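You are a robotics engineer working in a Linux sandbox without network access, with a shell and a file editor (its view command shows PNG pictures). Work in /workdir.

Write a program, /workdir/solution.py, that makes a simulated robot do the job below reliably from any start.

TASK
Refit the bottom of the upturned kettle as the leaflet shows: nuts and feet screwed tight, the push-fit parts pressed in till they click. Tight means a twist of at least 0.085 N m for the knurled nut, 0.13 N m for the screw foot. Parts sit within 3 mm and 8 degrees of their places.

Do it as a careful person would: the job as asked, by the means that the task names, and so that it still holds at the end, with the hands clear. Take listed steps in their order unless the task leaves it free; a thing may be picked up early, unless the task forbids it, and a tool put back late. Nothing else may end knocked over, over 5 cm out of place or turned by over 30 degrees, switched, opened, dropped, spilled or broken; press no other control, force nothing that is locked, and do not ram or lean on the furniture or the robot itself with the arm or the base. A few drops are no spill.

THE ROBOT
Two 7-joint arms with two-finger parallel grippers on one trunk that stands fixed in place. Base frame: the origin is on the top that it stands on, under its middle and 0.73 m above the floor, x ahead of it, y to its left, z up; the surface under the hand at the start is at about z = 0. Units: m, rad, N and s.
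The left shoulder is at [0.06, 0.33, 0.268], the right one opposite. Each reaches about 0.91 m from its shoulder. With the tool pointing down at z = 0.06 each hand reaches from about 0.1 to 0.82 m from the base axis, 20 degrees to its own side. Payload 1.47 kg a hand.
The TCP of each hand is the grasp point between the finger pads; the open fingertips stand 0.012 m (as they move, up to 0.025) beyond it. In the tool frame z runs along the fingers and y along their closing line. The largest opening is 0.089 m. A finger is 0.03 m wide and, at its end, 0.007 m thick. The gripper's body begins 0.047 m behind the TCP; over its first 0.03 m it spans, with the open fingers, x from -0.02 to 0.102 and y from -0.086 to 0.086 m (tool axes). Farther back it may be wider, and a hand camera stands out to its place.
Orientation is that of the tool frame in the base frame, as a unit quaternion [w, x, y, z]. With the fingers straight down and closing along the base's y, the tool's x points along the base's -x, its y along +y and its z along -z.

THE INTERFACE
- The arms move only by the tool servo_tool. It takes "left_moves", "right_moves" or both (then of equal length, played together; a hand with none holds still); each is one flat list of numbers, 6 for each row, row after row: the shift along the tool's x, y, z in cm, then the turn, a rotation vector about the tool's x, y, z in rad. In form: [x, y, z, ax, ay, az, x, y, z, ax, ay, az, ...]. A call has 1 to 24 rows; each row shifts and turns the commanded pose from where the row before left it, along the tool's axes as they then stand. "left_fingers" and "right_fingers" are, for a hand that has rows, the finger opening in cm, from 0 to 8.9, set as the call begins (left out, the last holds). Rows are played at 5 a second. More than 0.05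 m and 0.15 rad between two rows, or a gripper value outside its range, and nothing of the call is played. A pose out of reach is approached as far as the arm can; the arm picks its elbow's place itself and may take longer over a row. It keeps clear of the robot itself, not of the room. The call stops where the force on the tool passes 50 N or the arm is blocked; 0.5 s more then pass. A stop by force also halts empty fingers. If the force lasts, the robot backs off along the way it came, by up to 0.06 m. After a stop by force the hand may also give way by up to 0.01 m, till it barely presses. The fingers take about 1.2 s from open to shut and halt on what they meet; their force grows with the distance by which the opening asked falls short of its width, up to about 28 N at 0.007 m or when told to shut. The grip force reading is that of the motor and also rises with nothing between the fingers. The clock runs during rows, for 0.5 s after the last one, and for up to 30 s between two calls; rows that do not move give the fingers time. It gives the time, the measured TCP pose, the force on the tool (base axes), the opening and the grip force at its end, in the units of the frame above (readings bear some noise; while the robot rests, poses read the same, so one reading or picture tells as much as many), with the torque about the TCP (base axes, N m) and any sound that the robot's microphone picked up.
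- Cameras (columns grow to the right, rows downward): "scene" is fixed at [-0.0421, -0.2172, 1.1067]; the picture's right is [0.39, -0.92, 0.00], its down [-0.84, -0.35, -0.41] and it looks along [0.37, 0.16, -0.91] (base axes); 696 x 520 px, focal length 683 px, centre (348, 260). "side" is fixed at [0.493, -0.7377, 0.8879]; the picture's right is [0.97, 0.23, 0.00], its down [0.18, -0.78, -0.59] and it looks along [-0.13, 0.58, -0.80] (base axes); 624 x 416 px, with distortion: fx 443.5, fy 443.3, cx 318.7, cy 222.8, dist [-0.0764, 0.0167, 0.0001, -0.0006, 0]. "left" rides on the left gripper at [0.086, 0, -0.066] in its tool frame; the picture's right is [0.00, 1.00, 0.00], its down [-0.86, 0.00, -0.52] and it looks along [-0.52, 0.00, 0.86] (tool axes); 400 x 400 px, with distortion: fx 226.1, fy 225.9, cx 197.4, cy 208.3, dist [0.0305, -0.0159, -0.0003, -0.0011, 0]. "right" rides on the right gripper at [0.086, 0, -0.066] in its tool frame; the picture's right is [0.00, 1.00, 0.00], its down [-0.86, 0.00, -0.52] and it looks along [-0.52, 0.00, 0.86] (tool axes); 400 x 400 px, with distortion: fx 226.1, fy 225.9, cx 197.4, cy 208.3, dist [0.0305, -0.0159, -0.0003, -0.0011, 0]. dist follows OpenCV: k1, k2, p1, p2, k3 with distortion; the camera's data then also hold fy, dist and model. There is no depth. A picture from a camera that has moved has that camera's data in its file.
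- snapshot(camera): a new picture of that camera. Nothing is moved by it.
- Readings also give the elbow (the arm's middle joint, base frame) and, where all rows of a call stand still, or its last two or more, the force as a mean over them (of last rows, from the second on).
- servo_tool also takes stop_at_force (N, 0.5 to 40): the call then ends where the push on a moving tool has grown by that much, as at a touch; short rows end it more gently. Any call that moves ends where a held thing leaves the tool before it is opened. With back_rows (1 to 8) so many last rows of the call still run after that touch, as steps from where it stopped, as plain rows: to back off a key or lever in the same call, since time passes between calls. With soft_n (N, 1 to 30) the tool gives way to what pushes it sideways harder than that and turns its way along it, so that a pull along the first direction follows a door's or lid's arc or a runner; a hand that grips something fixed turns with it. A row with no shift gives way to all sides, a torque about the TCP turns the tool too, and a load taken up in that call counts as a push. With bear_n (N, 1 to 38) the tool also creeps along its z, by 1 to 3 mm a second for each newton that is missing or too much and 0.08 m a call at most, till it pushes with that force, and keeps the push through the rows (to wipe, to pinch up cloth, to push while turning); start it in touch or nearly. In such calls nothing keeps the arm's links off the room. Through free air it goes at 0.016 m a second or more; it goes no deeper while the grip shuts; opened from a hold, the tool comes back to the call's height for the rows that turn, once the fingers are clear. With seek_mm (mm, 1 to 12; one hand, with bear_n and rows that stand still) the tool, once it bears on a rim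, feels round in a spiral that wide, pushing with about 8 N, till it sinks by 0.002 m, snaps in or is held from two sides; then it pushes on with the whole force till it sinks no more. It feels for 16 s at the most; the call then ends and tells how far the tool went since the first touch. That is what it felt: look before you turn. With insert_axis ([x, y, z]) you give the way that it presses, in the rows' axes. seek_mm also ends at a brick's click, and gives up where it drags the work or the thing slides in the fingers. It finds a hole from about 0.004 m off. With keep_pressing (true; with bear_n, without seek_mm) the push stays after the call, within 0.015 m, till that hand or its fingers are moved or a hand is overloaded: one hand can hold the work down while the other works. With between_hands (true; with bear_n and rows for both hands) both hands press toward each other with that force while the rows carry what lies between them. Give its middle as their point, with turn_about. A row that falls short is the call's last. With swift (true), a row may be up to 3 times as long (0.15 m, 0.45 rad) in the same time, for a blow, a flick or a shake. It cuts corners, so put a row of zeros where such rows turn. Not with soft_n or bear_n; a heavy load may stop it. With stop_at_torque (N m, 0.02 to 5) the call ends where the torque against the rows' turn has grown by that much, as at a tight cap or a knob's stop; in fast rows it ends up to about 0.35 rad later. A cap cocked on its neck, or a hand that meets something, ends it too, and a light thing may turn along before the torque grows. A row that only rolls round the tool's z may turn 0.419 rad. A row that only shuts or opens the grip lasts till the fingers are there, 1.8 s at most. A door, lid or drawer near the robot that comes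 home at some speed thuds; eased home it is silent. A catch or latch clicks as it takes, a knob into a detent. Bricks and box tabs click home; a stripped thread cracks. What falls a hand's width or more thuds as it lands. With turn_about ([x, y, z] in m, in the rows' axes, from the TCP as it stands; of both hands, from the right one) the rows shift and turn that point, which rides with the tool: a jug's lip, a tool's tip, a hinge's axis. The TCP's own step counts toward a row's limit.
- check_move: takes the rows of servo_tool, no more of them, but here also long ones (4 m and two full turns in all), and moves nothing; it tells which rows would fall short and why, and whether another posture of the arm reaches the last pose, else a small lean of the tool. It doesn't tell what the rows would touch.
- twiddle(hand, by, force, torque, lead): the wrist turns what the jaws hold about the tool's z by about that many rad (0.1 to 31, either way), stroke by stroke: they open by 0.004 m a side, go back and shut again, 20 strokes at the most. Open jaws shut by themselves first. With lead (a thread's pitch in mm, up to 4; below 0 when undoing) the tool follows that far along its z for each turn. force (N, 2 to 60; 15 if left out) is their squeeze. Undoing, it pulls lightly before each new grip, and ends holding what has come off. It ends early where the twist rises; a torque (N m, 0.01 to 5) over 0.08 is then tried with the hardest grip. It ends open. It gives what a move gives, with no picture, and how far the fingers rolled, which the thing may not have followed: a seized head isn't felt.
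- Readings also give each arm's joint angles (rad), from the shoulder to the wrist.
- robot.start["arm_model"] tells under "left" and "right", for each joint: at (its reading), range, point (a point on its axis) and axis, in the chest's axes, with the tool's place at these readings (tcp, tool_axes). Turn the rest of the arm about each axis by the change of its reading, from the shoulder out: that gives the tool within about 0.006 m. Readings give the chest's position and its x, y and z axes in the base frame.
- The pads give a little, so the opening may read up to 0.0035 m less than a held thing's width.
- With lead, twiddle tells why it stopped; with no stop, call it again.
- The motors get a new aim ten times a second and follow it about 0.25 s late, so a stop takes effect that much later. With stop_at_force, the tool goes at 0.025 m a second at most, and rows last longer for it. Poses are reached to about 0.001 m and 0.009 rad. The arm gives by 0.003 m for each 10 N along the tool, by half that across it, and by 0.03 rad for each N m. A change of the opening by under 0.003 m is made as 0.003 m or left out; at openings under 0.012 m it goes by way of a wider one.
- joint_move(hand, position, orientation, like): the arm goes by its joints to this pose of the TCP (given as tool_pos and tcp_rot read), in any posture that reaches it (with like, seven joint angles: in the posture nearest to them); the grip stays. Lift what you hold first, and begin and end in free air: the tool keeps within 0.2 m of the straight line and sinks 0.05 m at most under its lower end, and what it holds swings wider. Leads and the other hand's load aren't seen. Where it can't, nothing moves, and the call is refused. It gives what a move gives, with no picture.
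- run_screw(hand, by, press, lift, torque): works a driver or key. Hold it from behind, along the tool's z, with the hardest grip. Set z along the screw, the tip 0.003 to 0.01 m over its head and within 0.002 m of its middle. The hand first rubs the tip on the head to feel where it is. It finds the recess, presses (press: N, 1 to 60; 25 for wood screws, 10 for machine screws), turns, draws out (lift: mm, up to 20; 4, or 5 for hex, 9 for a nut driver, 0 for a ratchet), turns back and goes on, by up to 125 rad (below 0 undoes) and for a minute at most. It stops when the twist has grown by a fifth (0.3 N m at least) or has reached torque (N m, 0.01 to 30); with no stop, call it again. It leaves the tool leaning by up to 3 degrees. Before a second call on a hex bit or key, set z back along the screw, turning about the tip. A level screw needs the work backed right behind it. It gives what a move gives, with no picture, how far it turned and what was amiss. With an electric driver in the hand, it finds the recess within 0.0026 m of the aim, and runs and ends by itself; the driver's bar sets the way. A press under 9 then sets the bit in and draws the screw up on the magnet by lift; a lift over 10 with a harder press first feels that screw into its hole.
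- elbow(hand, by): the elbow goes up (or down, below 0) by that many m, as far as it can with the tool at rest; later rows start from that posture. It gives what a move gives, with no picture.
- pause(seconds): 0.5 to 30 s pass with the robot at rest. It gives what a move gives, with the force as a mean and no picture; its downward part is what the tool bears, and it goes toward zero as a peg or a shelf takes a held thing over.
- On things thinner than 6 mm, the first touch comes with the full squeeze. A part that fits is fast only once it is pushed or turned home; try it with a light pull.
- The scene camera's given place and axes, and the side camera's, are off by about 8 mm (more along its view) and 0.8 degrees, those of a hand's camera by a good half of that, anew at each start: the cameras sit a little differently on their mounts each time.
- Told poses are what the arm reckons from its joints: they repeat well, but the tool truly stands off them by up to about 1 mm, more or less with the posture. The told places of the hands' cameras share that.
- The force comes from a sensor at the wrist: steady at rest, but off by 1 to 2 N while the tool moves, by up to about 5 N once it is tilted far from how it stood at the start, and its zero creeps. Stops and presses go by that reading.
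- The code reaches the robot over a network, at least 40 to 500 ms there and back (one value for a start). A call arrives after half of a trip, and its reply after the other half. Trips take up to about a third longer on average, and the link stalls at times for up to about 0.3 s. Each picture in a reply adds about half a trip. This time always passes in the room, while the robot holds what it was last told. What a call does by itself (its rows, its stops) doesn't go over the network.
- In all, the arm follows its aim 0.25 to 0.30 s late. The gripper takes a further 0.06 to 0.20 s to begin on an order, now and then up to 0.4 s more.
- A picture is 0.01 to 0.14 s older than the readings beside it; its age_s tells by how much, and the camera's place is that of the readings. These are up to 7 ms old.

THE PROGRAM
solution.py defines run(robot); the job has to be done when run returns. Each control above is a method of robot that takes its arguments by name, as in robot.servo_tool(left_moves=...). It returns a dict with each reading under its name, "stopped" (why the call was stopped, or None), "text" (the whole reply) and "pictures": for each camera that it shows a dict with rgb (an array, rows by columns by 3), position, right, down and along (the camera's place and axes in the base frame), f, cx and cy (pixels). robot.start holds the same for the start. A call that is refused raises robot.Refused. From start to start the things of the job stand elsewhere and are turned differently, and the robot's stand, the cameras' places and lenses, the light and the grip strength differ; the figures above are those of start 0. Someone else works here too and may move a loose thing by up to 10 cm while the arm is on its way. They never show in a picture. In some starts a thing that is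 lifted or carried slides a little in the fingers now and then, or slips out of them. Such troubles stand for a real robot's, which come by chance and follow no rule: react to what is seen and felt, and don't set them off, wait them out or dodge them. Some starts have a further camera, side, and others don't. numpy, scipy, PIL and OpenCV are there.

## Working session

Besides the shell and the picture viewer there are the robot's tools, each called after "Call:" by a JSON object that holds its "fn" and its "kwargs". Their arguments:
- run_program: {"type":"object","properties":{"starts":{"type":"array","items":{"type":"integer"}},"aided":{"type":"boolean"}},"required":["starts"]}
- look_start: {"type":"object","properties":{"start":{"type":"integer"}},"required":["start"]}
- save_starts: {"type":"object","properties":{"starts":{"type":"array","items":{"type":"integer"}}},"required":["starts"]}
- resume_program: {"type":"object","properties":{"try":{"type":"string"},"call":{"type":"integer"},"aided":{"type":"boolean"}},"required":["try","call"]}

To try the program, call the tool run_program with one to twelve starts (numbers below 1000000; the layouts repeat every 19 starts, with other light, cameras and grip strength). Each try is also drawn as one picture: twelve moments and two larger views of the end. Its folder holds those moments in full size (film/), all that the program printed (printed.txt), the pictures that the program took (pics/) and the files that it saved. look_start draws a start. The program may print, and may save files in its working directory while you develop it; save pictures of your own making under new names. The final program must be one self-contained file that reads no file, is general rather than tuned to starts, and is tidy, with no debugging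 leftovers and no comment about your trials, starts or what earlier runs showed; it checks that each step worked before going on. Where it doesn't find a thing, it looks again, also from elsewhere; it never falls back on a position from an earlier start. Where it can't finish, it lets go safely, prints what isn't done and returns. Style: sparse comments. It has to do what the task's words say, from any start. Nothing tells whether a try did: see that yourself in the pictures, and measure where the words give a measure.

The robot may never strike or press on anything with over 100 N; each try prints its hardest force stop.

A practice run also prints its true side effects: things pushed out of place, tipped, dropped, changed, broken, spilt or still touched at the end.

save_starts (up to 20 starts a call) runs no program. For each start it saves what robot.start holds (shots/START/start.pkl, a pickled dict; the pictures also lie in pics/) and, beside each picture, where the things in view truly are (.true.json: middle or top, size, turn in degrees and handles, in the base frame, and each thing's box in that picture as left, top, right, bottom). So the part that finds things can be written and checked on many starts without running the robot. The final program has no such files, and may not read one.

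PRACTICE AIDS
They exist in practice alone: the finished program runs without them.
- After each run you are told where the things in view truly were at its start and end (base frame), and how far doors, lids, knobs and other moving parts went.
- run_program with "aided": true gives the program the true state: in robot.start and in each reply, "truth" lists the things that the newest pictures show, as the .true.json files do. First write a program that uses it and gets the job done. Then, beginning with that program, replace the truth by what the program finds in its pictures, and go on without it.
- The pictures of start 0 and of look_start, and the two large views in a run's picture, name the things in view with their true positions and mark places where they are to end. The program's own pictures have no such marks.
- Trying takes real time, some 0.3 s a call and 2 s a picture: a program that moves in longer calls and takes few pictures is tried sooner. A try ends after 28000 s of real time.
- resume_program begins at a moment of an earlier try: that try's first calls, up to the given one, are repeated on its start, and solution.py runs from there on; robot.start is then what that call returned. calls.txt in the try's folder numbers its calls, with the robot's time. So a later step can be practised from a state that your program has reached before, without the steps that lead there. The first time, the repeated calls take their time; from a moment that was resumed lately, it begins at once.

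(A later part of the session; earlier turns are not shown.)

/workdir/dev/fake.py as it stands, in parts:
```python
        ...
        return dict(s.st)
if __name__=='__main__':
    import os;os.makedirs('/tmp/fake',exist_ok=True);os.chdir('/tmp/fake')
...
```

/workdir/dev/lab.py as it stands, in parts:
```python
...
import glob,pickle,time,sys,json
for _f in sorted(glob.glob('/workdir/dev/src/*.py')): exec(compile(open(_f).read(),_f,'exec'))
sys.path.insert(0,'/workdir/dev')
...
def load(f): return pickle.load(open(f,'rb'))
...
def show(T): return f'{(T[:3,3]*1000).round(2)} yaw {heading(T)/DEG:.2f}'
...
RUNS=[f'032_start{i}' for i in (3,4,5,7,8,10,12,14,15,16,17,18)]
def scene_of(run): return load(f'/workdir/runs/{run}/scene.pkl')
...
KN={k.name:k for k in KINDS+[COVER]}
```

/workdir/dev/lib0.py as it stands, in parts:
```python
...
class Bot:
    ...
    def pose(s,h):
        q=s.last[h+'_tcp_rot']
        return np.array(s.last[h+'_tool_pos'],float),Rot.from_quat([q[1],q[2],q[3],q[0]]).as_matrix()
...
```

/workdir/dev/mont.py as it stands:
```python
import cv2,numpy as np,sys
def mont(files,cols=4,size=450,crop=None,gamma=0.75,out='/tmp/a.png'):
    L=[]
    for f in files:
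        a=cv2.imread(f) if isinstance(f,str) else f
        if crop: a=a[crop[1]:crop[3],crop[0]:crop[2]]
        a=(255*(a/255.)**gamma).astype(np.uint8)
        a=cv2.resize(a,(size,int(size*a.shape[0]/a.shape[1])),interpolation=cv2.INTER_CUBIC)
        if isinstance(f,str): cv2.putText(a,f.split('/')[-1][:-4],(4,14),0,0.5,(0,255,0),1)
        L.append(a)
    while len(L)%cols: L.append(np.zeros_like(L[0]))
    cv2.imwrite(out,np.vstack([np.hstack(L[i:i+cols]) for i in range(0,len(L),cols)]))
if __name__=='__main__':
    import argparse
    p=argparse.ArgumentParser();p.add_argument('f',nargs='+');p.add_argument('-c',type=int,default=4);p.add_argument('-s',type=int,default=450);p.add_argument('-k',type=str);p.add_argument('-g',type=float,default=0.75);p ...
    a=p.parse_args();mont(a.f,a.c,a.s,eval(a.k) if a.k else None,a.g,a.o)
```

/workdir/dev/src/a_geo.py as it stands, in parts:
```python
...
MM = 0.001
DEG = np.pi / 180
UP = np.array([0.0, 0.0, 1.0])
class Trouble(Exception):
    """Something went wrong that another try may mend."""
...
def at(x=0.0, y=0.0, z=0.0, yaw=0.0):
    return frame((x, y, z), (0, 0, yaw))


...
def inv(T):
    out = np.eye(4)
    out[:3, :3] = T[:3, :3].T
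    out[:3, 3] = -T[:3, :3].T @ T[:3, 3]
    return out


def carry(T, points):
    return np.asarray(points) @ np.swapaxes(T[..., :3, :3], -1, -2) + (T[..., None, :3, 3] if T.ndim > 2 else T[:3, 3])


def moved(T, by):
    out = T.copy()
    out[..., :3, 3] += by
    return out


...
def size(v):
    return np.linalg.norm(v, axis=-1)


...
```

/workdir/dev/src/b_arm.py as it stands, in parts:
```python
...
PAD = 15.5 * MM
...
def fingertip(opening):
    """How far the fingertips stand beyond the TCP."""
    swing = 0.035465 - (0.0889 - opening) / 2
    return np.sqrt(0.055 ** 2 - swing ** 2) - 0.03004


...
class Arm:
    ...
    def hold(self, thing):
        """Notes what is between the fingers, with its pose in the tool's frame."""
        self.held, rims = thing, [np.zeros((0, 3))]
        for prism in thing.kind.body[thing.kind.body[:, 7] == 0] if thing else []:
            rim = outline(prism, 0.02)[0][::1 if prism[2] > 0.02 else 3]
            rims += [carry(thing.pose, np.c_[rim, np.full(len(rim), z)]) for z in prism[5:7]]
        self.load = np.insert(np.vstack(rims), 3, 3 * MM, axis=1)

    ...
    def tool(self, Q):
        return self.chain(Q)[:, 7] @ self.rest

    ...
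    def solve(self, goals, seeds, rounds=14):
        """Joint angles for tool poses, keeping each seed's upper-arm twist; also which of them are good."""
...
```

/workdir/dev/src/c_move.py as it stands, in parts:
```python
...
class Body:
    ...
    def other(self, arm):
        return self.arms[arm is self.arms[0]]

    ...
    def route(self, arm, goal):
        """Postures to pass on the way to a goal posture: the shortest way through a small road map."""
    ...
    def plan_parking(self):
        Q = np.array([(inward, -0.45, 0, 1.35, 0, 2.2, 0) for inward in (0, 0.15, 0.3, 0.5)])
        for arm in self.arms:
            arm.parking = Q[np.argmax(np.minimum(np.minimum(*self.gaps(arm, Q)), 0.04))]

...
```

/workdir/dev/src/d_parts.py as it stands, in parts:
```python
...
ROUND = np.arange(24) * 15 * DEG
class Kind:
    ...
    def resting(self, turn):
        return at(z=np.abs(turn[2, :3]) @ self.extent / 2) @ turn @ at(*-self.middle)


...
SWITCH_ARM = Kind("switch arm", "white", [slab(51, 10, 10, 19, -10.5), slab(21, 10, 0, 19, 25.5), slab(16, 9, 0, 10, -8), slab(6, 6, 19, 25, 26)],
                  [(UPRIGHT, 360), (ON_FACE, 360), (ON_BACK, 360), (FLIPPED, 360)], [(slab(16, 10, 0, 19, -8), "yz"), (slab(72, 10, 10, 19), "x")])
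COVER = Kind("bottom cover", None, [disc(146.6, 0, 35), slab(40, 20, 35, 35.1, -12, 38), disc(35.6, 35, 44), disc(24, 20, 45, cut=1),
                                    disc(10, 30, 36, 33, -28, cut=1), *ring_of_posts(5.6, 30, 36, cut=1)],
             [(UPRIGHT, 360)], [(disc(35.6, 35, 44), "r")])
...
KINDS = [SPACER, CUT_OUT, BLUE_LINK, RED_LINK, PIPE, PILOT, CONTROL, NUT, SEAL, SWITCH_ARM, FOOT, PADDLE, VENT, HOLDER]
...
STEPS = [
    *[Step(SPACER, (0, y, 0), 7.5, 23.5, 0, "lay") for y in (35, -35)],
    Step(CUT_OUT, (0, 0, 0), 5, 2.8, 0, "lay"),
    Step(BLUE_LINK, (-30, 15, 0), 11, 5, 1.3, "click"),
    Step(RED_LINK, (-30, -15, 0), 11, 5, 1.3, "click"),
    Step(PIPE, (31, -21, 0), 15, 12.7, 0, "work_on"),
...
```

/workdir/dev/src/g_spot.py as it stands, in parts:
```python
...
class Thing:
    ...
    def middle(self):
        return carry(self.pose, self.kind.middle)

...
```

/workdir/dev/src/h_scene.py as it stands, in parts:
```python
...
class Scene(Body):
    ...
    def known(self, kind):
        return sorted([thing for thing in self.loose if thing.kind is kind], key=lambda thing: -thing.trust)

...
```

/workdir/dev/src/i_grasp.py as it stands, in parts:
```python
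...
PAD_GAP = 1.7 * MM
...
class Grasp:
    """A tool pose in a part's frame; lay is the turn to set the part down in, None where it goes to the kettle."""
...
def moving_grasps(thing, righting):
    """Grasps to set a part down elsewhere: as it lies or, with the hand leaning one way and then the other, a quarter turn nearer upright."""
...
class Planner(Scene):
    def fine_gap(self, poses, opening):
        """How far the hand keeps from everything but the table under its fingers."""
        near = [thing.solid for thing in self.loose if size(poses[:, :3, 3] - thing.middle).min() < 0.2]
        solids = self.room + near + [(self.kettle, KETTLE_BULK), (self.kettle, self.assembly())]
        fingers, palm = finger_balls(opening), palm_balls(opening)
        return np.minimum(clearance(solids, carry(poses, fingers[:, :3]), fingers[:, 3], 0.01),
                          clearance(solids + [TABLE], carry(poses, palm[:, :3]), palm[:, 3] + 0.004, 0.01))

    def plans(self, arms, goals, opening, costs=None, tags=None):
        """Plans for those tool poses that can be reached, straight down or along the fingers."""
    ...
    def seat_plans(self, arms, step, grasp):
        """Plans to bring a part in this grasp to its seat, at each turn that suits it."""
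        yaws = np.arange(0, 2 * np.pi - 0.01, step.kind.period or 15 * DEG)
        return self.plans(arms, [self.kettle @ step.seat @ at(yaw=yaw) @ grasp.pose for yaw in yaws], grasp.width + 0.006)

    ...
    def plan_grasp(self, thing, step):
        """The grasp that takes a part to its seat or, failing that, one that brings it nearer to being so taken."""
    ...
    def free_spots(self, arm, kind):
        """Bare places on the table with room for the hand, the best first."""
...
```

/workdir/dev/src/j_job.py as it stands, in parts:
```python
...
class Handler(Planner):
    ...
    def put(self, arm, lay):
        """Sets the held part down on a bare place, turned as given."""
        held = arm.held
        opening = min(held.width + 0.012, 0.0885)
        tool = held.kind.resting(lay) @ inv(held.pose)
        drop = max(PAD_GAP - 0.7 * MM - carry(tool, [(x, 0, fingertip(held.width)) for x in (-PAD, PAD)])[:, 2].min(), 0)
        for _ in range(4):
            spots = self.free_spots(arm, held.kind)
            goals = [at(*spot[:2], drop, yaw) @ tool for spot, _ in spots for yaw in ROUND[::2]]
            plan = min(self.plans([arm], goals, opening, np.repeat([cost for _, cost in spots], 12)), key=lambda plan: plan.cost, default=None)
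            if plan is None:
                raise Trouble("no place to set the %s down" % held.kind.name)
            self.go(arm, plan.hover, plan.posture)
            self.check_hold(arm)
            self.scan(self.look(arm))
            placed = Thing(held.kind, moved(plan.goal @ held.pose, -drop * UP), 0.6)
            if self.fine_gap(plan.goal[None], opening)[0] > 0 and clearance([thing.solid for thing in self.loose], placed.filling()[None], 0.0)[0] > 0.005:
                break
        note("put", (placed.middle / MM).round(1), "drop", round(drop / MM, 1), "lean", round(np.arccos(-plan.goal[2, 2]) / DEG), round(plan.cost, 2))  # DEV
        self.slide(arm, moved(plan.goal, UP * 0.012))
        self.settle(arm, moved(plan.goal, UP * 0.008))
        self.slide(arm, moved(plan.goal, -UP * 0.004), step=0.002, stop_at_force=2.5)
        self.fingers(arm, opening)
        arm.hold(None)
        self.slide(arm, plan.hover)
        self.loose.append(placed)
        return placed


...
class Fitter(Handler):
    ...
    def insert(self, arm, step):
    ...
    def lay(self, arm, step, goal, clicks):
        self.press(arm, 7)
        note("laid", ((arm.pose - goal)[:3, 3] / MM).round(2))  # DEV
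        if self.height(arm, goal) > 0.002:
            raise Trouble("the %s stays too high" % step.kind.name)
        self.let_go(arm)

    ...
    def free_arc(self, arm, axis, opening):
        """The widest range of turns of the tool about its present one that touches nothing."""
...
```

```bash
cd /workdir; cat > /tmp/p2.py <<'E'
import sys;sys.path.insert(0,'/workdir/dev')
from lab import *
def setq(arm,q): arm.q=q;arm.pose=arm.tool(q[None])[0]
def mk(run):
    sc=scene_of(run)
    class R: pass
    r=R();r.start=sc['start'];b=Fitter(r);b.kettle,b.leaflet,b.walls,b.room=sc['kettle'],sc['leaflet'],sc['walls'],sc['room'];b.plan_parking()
    L=load(f'/tmp/loose_{run}.pkl');b.loose=[Thing(KN[n],T,t) for n,T,t in L[:-1]];b.bare=L[-1]
    for a in b.arms: setq(a,a.parking)
    return b
def sim(run):
    b=mk(run);print('==',run,show(b.kettle))
    for step in STEPS:
        t0=time.time();out=[]
        try:
            thing=b.known(step.kind)[0];shifts=0
            others=[o.solid for o in b.loose if o is not thing and o.kind is not COVER]
            for _ in range(6):
                thing.shifted=shifts>0
                plan=b.plan_grasp(thing,step);arm,g=plan.arm,plan.tag
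                out.append(f"{arm.name[0]} z{thing.pose[2,2]:.0f} c{plan.cost:.1f}/{g.cost:.1f} l{np.degrees(np.arccos(min(1,-plan.goal[2,2]))):.0f}")
                setq(b.other(arm),b.other(arm).parking);setq(arm,plan.posture)
                held=Thing(thing.kind,inv(g.pose),1);held.width=g.width;b.loose.remove(thing);arm.hold(held);arm.opening=g.width
                if g.lay is None: break
                shifts+=size(g.lay[2,:3]-thing.pose[2,:3])<.1
                opening=min(held.width+0.012,0.0885);tool=held.kind.resting(g.lay)@inv(held.pose)
                drop=max(PAD_GAP-0.7*MM-carry(tool,[(x,0,fingertip(held.width)) for x in (-PAD,PAD)])[:,2].min(),0)
                spots=b.free_spots(arm,held.kind)
                goals=[at(*spot[:2],drop,yaw)@tool for spot,_ in spots for yaw in ROUND[::2]]
                p=min(b.plans([arm],goals,opening,np.repeat([c for _,c in spots],12)),key=lambda p:p.cost,default=None)
                if p is None: raise Trouble('no place')
                out.append(f"put c{p.cost:.1f} d{drop*1000:.1f}");setq(arm,p.posture)
                thing=Thing(held.kind,moved(p.goal@held.pose,-drop*UP),.6);arm.hold(None);b.loose.append(thing)
            else: raise Trouble('loop')
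            p=min(b.seat_plans([arm],step,Grasp(inv(held.pose),held.width)),key=lambda p:p.cost,default=None)
            if p is None: raise Trouble('no seat')
            way=b.route(arm,p.posture);out.append(f'seat c{p.cost:.1f} legs {len(way)}');setq(arm,p.posture)
            if step.finish=='screw':
                q,ok=arm.solve(p.goal[None],p.posture[None]);setq(arm,q[0]);out.append('arc %s'%(b.free_arc(arm,p.goal,held.width+.006)/DEG).round());setq(arm,p.posture)
            arm.hold(None)
        except (Trouble,IndexError) as e:
            out.append('FAIL '+str(e))
            for a in b.arms:a.hold(None)
        b.fitted.append(step)
        print(f'{step.kind.name:16s} {time.time()-t0:4.1f}s',' | '.join(out),flush=True)
if __name__=='__main__':
    for run in RUNS[int(sys.argv[1])::int(sys.argv[2])]: sim(run)
E
timeout 550 python /tmp/p2.py 0 12
```

```text
== 032_start3 [454.33 -70.01 154.7 ] yaw -90.61
ceramic spacer    0.5s l z1 c1.3/0.7 l0 | seat c0.7 legs 2
ceramic spacer    0.5s l z1 c1.0/0.6 l0 | seat c0.7 legs 2
thermal cut-out   0.5s l z1 c2.1/1.6 l0 | seat c1.8 legs 2
blue link         0.2s FAIL no way to take the blue link
red link          1.1s l z0 c3.8/3.4 l30 | put c-0.2 d0.0 | l z1 c2.5/1.9 l0 | seat c2.1 legs 2
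steam pipe        0.4s l z1 c1.0/0.4 l0 | seat c0.7 legs 2
pilot light       2.3s l z0 c1.3/0.7 l0 | put c-1.2 d0.0 | l z0 c7.6/7.1 l36 | put c-1.0 d1.1 | l z1 c1.1/0.5 l0 | seat c0.7 legs 2
kettle control    0.7s l z1 c1.0/0.4 l0 | seat c0.5 legs 2
knurled nut       2.5s r z1 c1.9/1.3 l20 | put c-1.0 d0.0 | l z1 c2.3/1.6 l0 | seat c1.6 legs 2 | arc [-65.   5.]
knurled nut       0.4s l z1 c2.0/1.5 l0 | seat c1.5 legs 2 | arc [-65.   5.]
coupler seal      0.4s r z1 c2.9/1.8 l0 | seat c1.7 legs 2
switch arm        4.7s r z0 c1.4/0.9 l0 | put c-1.3 d0.0 | r z0 c-0.2/0.9 l0 | put c-2.9 d0.0 | r z0 c-0.2/0.9 l0 | put c-2.9 d0.0 | r z0 c-0.2/0.9 l0 | put c-2.9 d0.0 | r z0 c-0.2/0.9 l0 | put c-2.9 d0.0 | r z0 c-0.2/0.9 l0 | put c-2.9 d0.0 | FAIL loop
bottom cover      0.8s r z1 c2.0/0.6 l0 | seat c0.8 legs 2
screw foot        1.1s l z1 c4.9/1.5 l0 | seat c1.6 legs 0 | arc [-210.  110.]
screw foot        0.4s l z1 c5.2/1.4 l0 | seat c1.4 legs 2 | arc [-75. 250.]
screw foot        0.5s l z1 c1.9/1.4 l0 | seat c1.4 legs 2 | arc [-80. 240.]
switch paddle     0.2s r z1 c2.4/1.8 l0 | seat c1.7 legs 2
vent cap          0.3s l z1 c3.5/1.7 l0 | seat c1.7 legs 2
```

```bash
cd /workdir; cat > /tmp/p3.py <<'E'
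import sys;sys.path.insert(0,'/tmp')
from p2 import *
for k in KINDS[:-1]:
    for i,(rest,per) in enumerate(k.rests[1:]):
        t=Thing(k,at(.4,.1)@rest,1)
        g=sorted(moving_grasps(t,True),key=lambda g:g.cost)
        print(k.name,rest[2,:3].round(1),len(g),[(round(float(a.cost),1),round(np.degrees(np.arccos(-(t.pose@a.pose)[2,2]))),round(float(a.width)*1000),a.lay[2,:3].round(0).tolist()) for a in g[:8:2]])
b=mk(RUNS[0]);t=b.known(SWITCH_ARM)[0];print(t.pose.round(3))
E
python /tmp/p3.py
```

```text
ceramic spacer [0. 1. 0.] 7 [(5.9, 60, 12, [0.0, 0.0, 1.0]), (6.3, 54, 12, [0.0, 0.0, 1.0]), (6.8, 45, 12, [0.0, 0.0, 1.0]), (7.2, 36, 12, [0.0, 0.0, 1.0])]
thermal cut-out [0. 1. 0.] 7 [(5.0, 60, 18, [0.0, 0.0, 1.0]), (5.2, 54, 18, [0.0, 0.0, 1.0]), (5.3, 30, 18, [0.0, 0.0, 1.0]), (5.6, 36, 18, [0.0, 0.0, 1.0])]
thermal cut-out [ 0.  0. -1.] 168 [(5.5, 60, 18, [-0.0, 1.0, 0.0]), (5.5, 60, 18, [0.0, -1.0, -0.0]), (5.5, 60, 18, [0.0, 1.0, 0.0]), (5.5, 60, 18, [-0.0, -1.0, -0.0])]
blue link [0. 1. 0.] 7 [(2.8, 60, 14, [0.0, 0.0, 1.0]), (3.1, 54, 14, [0.0, 0.0, 1.0]), (3.4, 30, 14, [0.0, 0.0, 1.0]), (3.9, 36, 14, [0.0, 0.0, 1.0])]
blue link [-1.  0.  0.] 7 [(2.5, 60, 12, [0.0, 0.0, 1.0]), (2.6, 30, 12, [0.0, 0.0, 1.0]), (2.7, 54, 12, [0.0, 0.0, 1.0]), (3.1, 36, 12, [0.0, 0.0, 1.0])]
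blue link [ 0.  0. -1.] 10 [(10.3, 60, 14, [0.0, -1.0, -0.0]), (10.3, 60, 14, [0.0, 1.0, 0.0]), (11.9, 54, 14, [0.0, -1.0, -0.0]), (11.9, 54, 14, [0.0, 1.0, 0.0])]
red link [0. 1. 0.] 7 [(2.8, 60, 14, [0.0, 0.0, 1.0]), (3.1, 54, 14, [0.0, 0.0, 1.0]), (3.4, 30, 14, [0.0, 0.0, 1.0]), (3.9, 36, 14, [0.0, 0.0, 1.0])]
red link [-1.  0.  0.] 7 [(2.5, 60, 12, [0.0, 0.0, 1.0]), (2.6, 30, 12, [0.0, 0.0, 1.0]), (2.7, 54, 12, [0.0, 0.0, 1.0]), (3.1, 36, 12, [0.0, 0.0, 1.0])]
red link [ 0.  0. -1.] 10 [(10.3, 60, 14, [0.0, -1.0, -0.0]), (10.3, 60, 14, [0.0, 1.0, 0.0]), (11.9, 54, 14, [0.0, -1.0, -0.0]), (11.9, 54, 14, [0.0, 1.0, 0.0])]
steam pipe [0. 1. 0.] 7 [(3.4, 60, 12, [0.0, 0.0, 1.0]), (3.5, 54, 12, [0.0, 0.0, 1.0]), (6.5, 45, 12, [0.0, 0.0, 1.0]), (7.2, 36, 12, [0.0, 0.0, 1.0])]
pilot light [0. 1. 0.] 7 [(2.6, 60, 12, [0.0, 0.0, 1.0]), (3.0, 54, 12, [0.0, 0.0, 1.0]), (4.6, 45, 12, [0.0, 0.0, 1.0]), (7.9, 30, 12, [0.0, 0.0, 1.0])]
kettle control [-1.  0.  0.] 7 [(1.0, 30, 22, [0.0, 0.0, 1.0]), (1.5, 45, 22, [0.0, 0.0, 1.0]), (1.7, 54, 22, [0.0, 0.0, 1.0]), (1.9, 60, 22, [0.0, 0.0, 1.0])]
kettle control [ 0.  0. -1.] 186 [(1.2, 30, 22, [0.0, -1.0, -0.0]), (1.2, 30, 22, [0.0, -1.0, -0.0]), (1.2, 30, 22, [0.0, -1.0, -0.0]), (1.2, 30, 22, [1.0, -1.0, -0.0])]
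knurled nut [0. 1. 0.] 7 [(6.2, 60, 14, [0.0, 0.0, 1.0]), (6.6, 54, 14, [0.0, 0.0, 1.0]), (7.0, 45, 14, [0.0, 0.0, 1.0]), (7.1, 36, 14, [0.0, 0.0, 1.0])]
coupler seal [0. 1. 0.] 7 [(1.9, 30, 31, [0.0, 0.0, 1.0]), (4.4, 45, 31, [0.0, 0.0, 1.0]), (4.5, 60, 31, [0.0, 0.0, 1.0]), (4.5, 54, 31, [0.0, 0.0, 1.0])]
switch arm [0. 1. 0.] 3 [(3.4, 60, 72, [0.0, 0.0, 1.0]), (7.9, 45, 72, [0.0, 0.0, 1.0])]
switch arm [ 0. -1.  0.] 3 [(3.4, 60, 72, [0.0, 0.0, 1.0]), (7.9, 45, 72, [0.0, 0.0, 1.0])]
switch arm [ 0.  0. -1.] 24 [(1.0, 30, 10, [1.0, 0.0, -0.0]), (1.1, 36, 10, [1.0, 0.0, -0.0]), (1.3, 45, 10, [1.0, 0.0, -0.0]), (1.3, 45, 10, [-1.0, 0.0, -0.0])]
screw foot [0. 1. 0.] 7 [(5.6, 60, 19, [0.0, 0.0, 1.0]), (5.7, 30, 19, [0.0, 0.0, 1.0]), (5.9, 54, 19, [0.0, 0.0, 1.0]), (6.2, 45, 19, [0.0, 0.0, 1.0])]
screw foot [ 0.  0. -1.] 168 [(4.5, 30, 19, [0.0, -1.0, -0.0]), (4.5, 30, 19, [-0.0, -1.0, -0.0]), (4.5, 30, 19, [1.0, -0.0, -0.0]), (4.5, 30, 19, [1.0, 0.0, -0.0])]
switch paddle [0. 1. 0.] 7 [(4.1, 30, 20, [0.0, 0.0, 1.0]), (5.4, 60, 20, [0.0, 0.0, 1.0]), (5.5, 45, 20, [0.0, 0.0, 1.0]), (5.6, 54, 20, [0.0, 0.0, 1.0])]
switch paddle [ 0.  0. -1.] 28 [(4.6, 60, 20, [0.0, -1.0, -0.0]), (4.6, 60, 20, [0.0, 1.0, 0.0]), (4.6, 60, 20, [1.0, 0.0, -0.0]), (4.6, 60, 20, [-1.0, 0.0, -0.0])]
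vent cap [0. 1. 0.] 7 [(4.7, 60, 16, [0.0, 0.0, 1.0]), (5.1, 54, 16, [0.0, 0.0, 1.0]), (5.2, 30, 16, [0.0, 0.0, 1.0]), (5.5, 45, 16, [0.0, 0.0, 1.0])]
vent cap [ 0.  0. -1.] 168 [(5.8, 60, 16, [1.0, -0.0, -0.0]), (5.8, 60, 16, [-1.0, 0.0, -0.0]), (5.8, 60, 16, [1.0, 0.0, -0.0]), (5.8, 60, 16, [-1.0, -0.0, -0.0])]
[[ 0.335 -0.     0.942  0.221]
 [ 0.942  0.    -0.335  0.133]
 [ 0.     1.     0.     0.005]
 [ 0.     0.     0.     1.   ]]
```

```bash
cd /workdir; grep -n -i "beta" dev/x*.py | head -20
```

```text
dev/x_phys.py:91:def tilted(P, h, width, beta=35 * DEG, m=.0018):
dev/x_phys.py:94:    c = (-h + m + PAD * np.cos(beta), 0, m + PAD * np.sin(beta))
dev/x_phys.py:95:    return at(yaw=phi) @ at(*c) @ spin(y=beta) @ at(yaw=np.pi) @ DOWN @ at(z=-fingertip(width))
dev/x_phys.py:96:def stand_up(b, key, h, width, spot, arms=None, beta=35 * DEG):
dev/x_phys.py:98:    g = tilted(P, h, width, beta)
```

```bash
cd /workdir; cat > /tmp/p3.py <<'E'
import sys;sys.path.insert(0,'/tmp')
from p2 import *
b=mk(RUNS[0]);t=b.known(SWITCH_ARM)[0]
gs=list(moving_grasps(t,True))
for g in gs:
    T=t.pose@g.pose
    print(round(g.cost,2),T[:3,3].round(4),T[:3,2].round(2),T[:3,0].round(2),b.fine_gap(T[None],.084), [len(b.plans([a],[T],.084)) for a in b.arms])
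print([ (o.kind.name,o.middle.round(3)) for o in b.loose if size(o.middle-t.middle)<.15])
E
python /tmp/p3.py; sed -n 85,115p dev/x_phys.py
```

```text
7.91 [0.2422 0.1253 0.0254] [-0.67  0.24 -0.71] [ 0.67 -0.24 -0.71] [-0.01727953] [0, 0]
3.4 [0.2455 0.1241 0.0242] [-0.82  0.29 -0.5 ] [-0.47  0.17  0.87] [-0.00405423] [0, 0]
3.4 [0.2455 0.1241 0.0242] [-0.82  0.29 -0.5 ] [ 0.47 -0.17 -0.87] [-0.04033001] [0, 0]
[('holder', array([0.351, 0.164, 0.008])), ('pilot light', array([0.29 , 0.095, 0.006])), ('knurled nut', array([ 0.266, -0.011,  0.006])), ('switch arm', array([0.233, 0.129, 0.005]))]
    C = P @ at(*np.mean(bounds(body), 0)); shift = inv(C) @ P
    bd = body.copy(); m = np.mean(bounds(body), 0); bd[:, :2] -= m[:2]; bd[:, 5:7] -= m[2]
    C = search([v], bd, C, grid(FLAT, (span, .001), (span, .001), (yaw, .06)))
    C, a, _ = refine([v], bd, C); P2 = C @ shift
    print('locate', key, (C[:3, 3] * 1000).round(1), 'moved', round(apart(P, P2) * 1000, 1), 'turn', (turn_of(P2 @ inv(P)) / DEG).round(1), 'agree', round(a, 2))
    b.things[key] = (P2, body); return P2
def tilted(P, h, width, beta=35 * DEG, m=.0018):
    """grasp in the part's frame for a lying part"""
    up = P[2, :3]; phi = np.arctan2(up[1], up[0]); print('up', up.round(2))
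    c = (-h + m + PAD * np.cos(beta), 0, m + PAD * np.sin(beta))
    return at(yaw=phi) @ at(*c) @ spin(y=beta) @ at(yaw=np.pi) @ DOWN @ at(z=-fingertip(width))
def stand_up(b, key, h, width, spot, arms=None, beta=35 * DEG):
    P, body = b.things[key]; w = min(width + .014, .0885)
    g = tilted(P, h, width, beta)
    arm, G, H, Q = b.choose(arms or b.arms, [P @ g], w, key, 0.04)
    print('tool axes', G[:3, :3].round(2).T)
    b.park(b.other(arm)); b.fingers(arm, w); b.travel(arm, H, Q); b.n += 1
    P = locate(b, arm, key, f's{b.n}_look'); G = P @ g
    b.slide(arm, moved(G, UP * .012)); P = locate(b, arm, key, f's{b.n}_near', .002, .1); G = P @ g
    b.slide(arm, G, step=.005, rest=1, stop_at_force=8); b.h(arm, G, 'at'); b.settle(arm, G); b.h(arm, G, 'at')
    b.fingers(arm, 0); log(b, arm, 'grip'); grip = inv(arm.pose) @ P; shot(b, arm, f's{b.n}_grip')
    b.slide(arm, moved(arm.pose, UP * .05)); shot(b, arm, f's{b.n}_lift'); b.things.pop(key)
    arm.load = np.r_[carry(grip, np.mean(bounds(body), 0)), .014][None]
    _, G, H, Q = b.choose([arm], [at(*spot, 0, y) @ inv(grip) for y in ROUND], w, None, .05)
    b.travel(arm, H, Q); shot(b, arm, f's{b.n}_high')
    b.settle(arm, moved(G, UP * .006)); b.h(arm, G, 'hover'); shot(b, arm, f's{b.n}_hover')
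    b.slide(arm, moved(G, -UP * .003), step=.002, stop_at_force=3); b.h(arm, G, 'touch'); shot(b, arm, f's{b.n}_touch')
    b.fingers(arm, w); b.h(arm, G, 'open'); shot(b, arm, f's{b.n}_open')
    b.slide(arm, H); arm.load = np.zeros((0, 4)); b.things[key] = (G @ grip, body)
    locate(b, arm, key, f's{b.n}_stand', .003, .12); print('TRUE', b.truth(key[0], G @ grip))
    return arm
```

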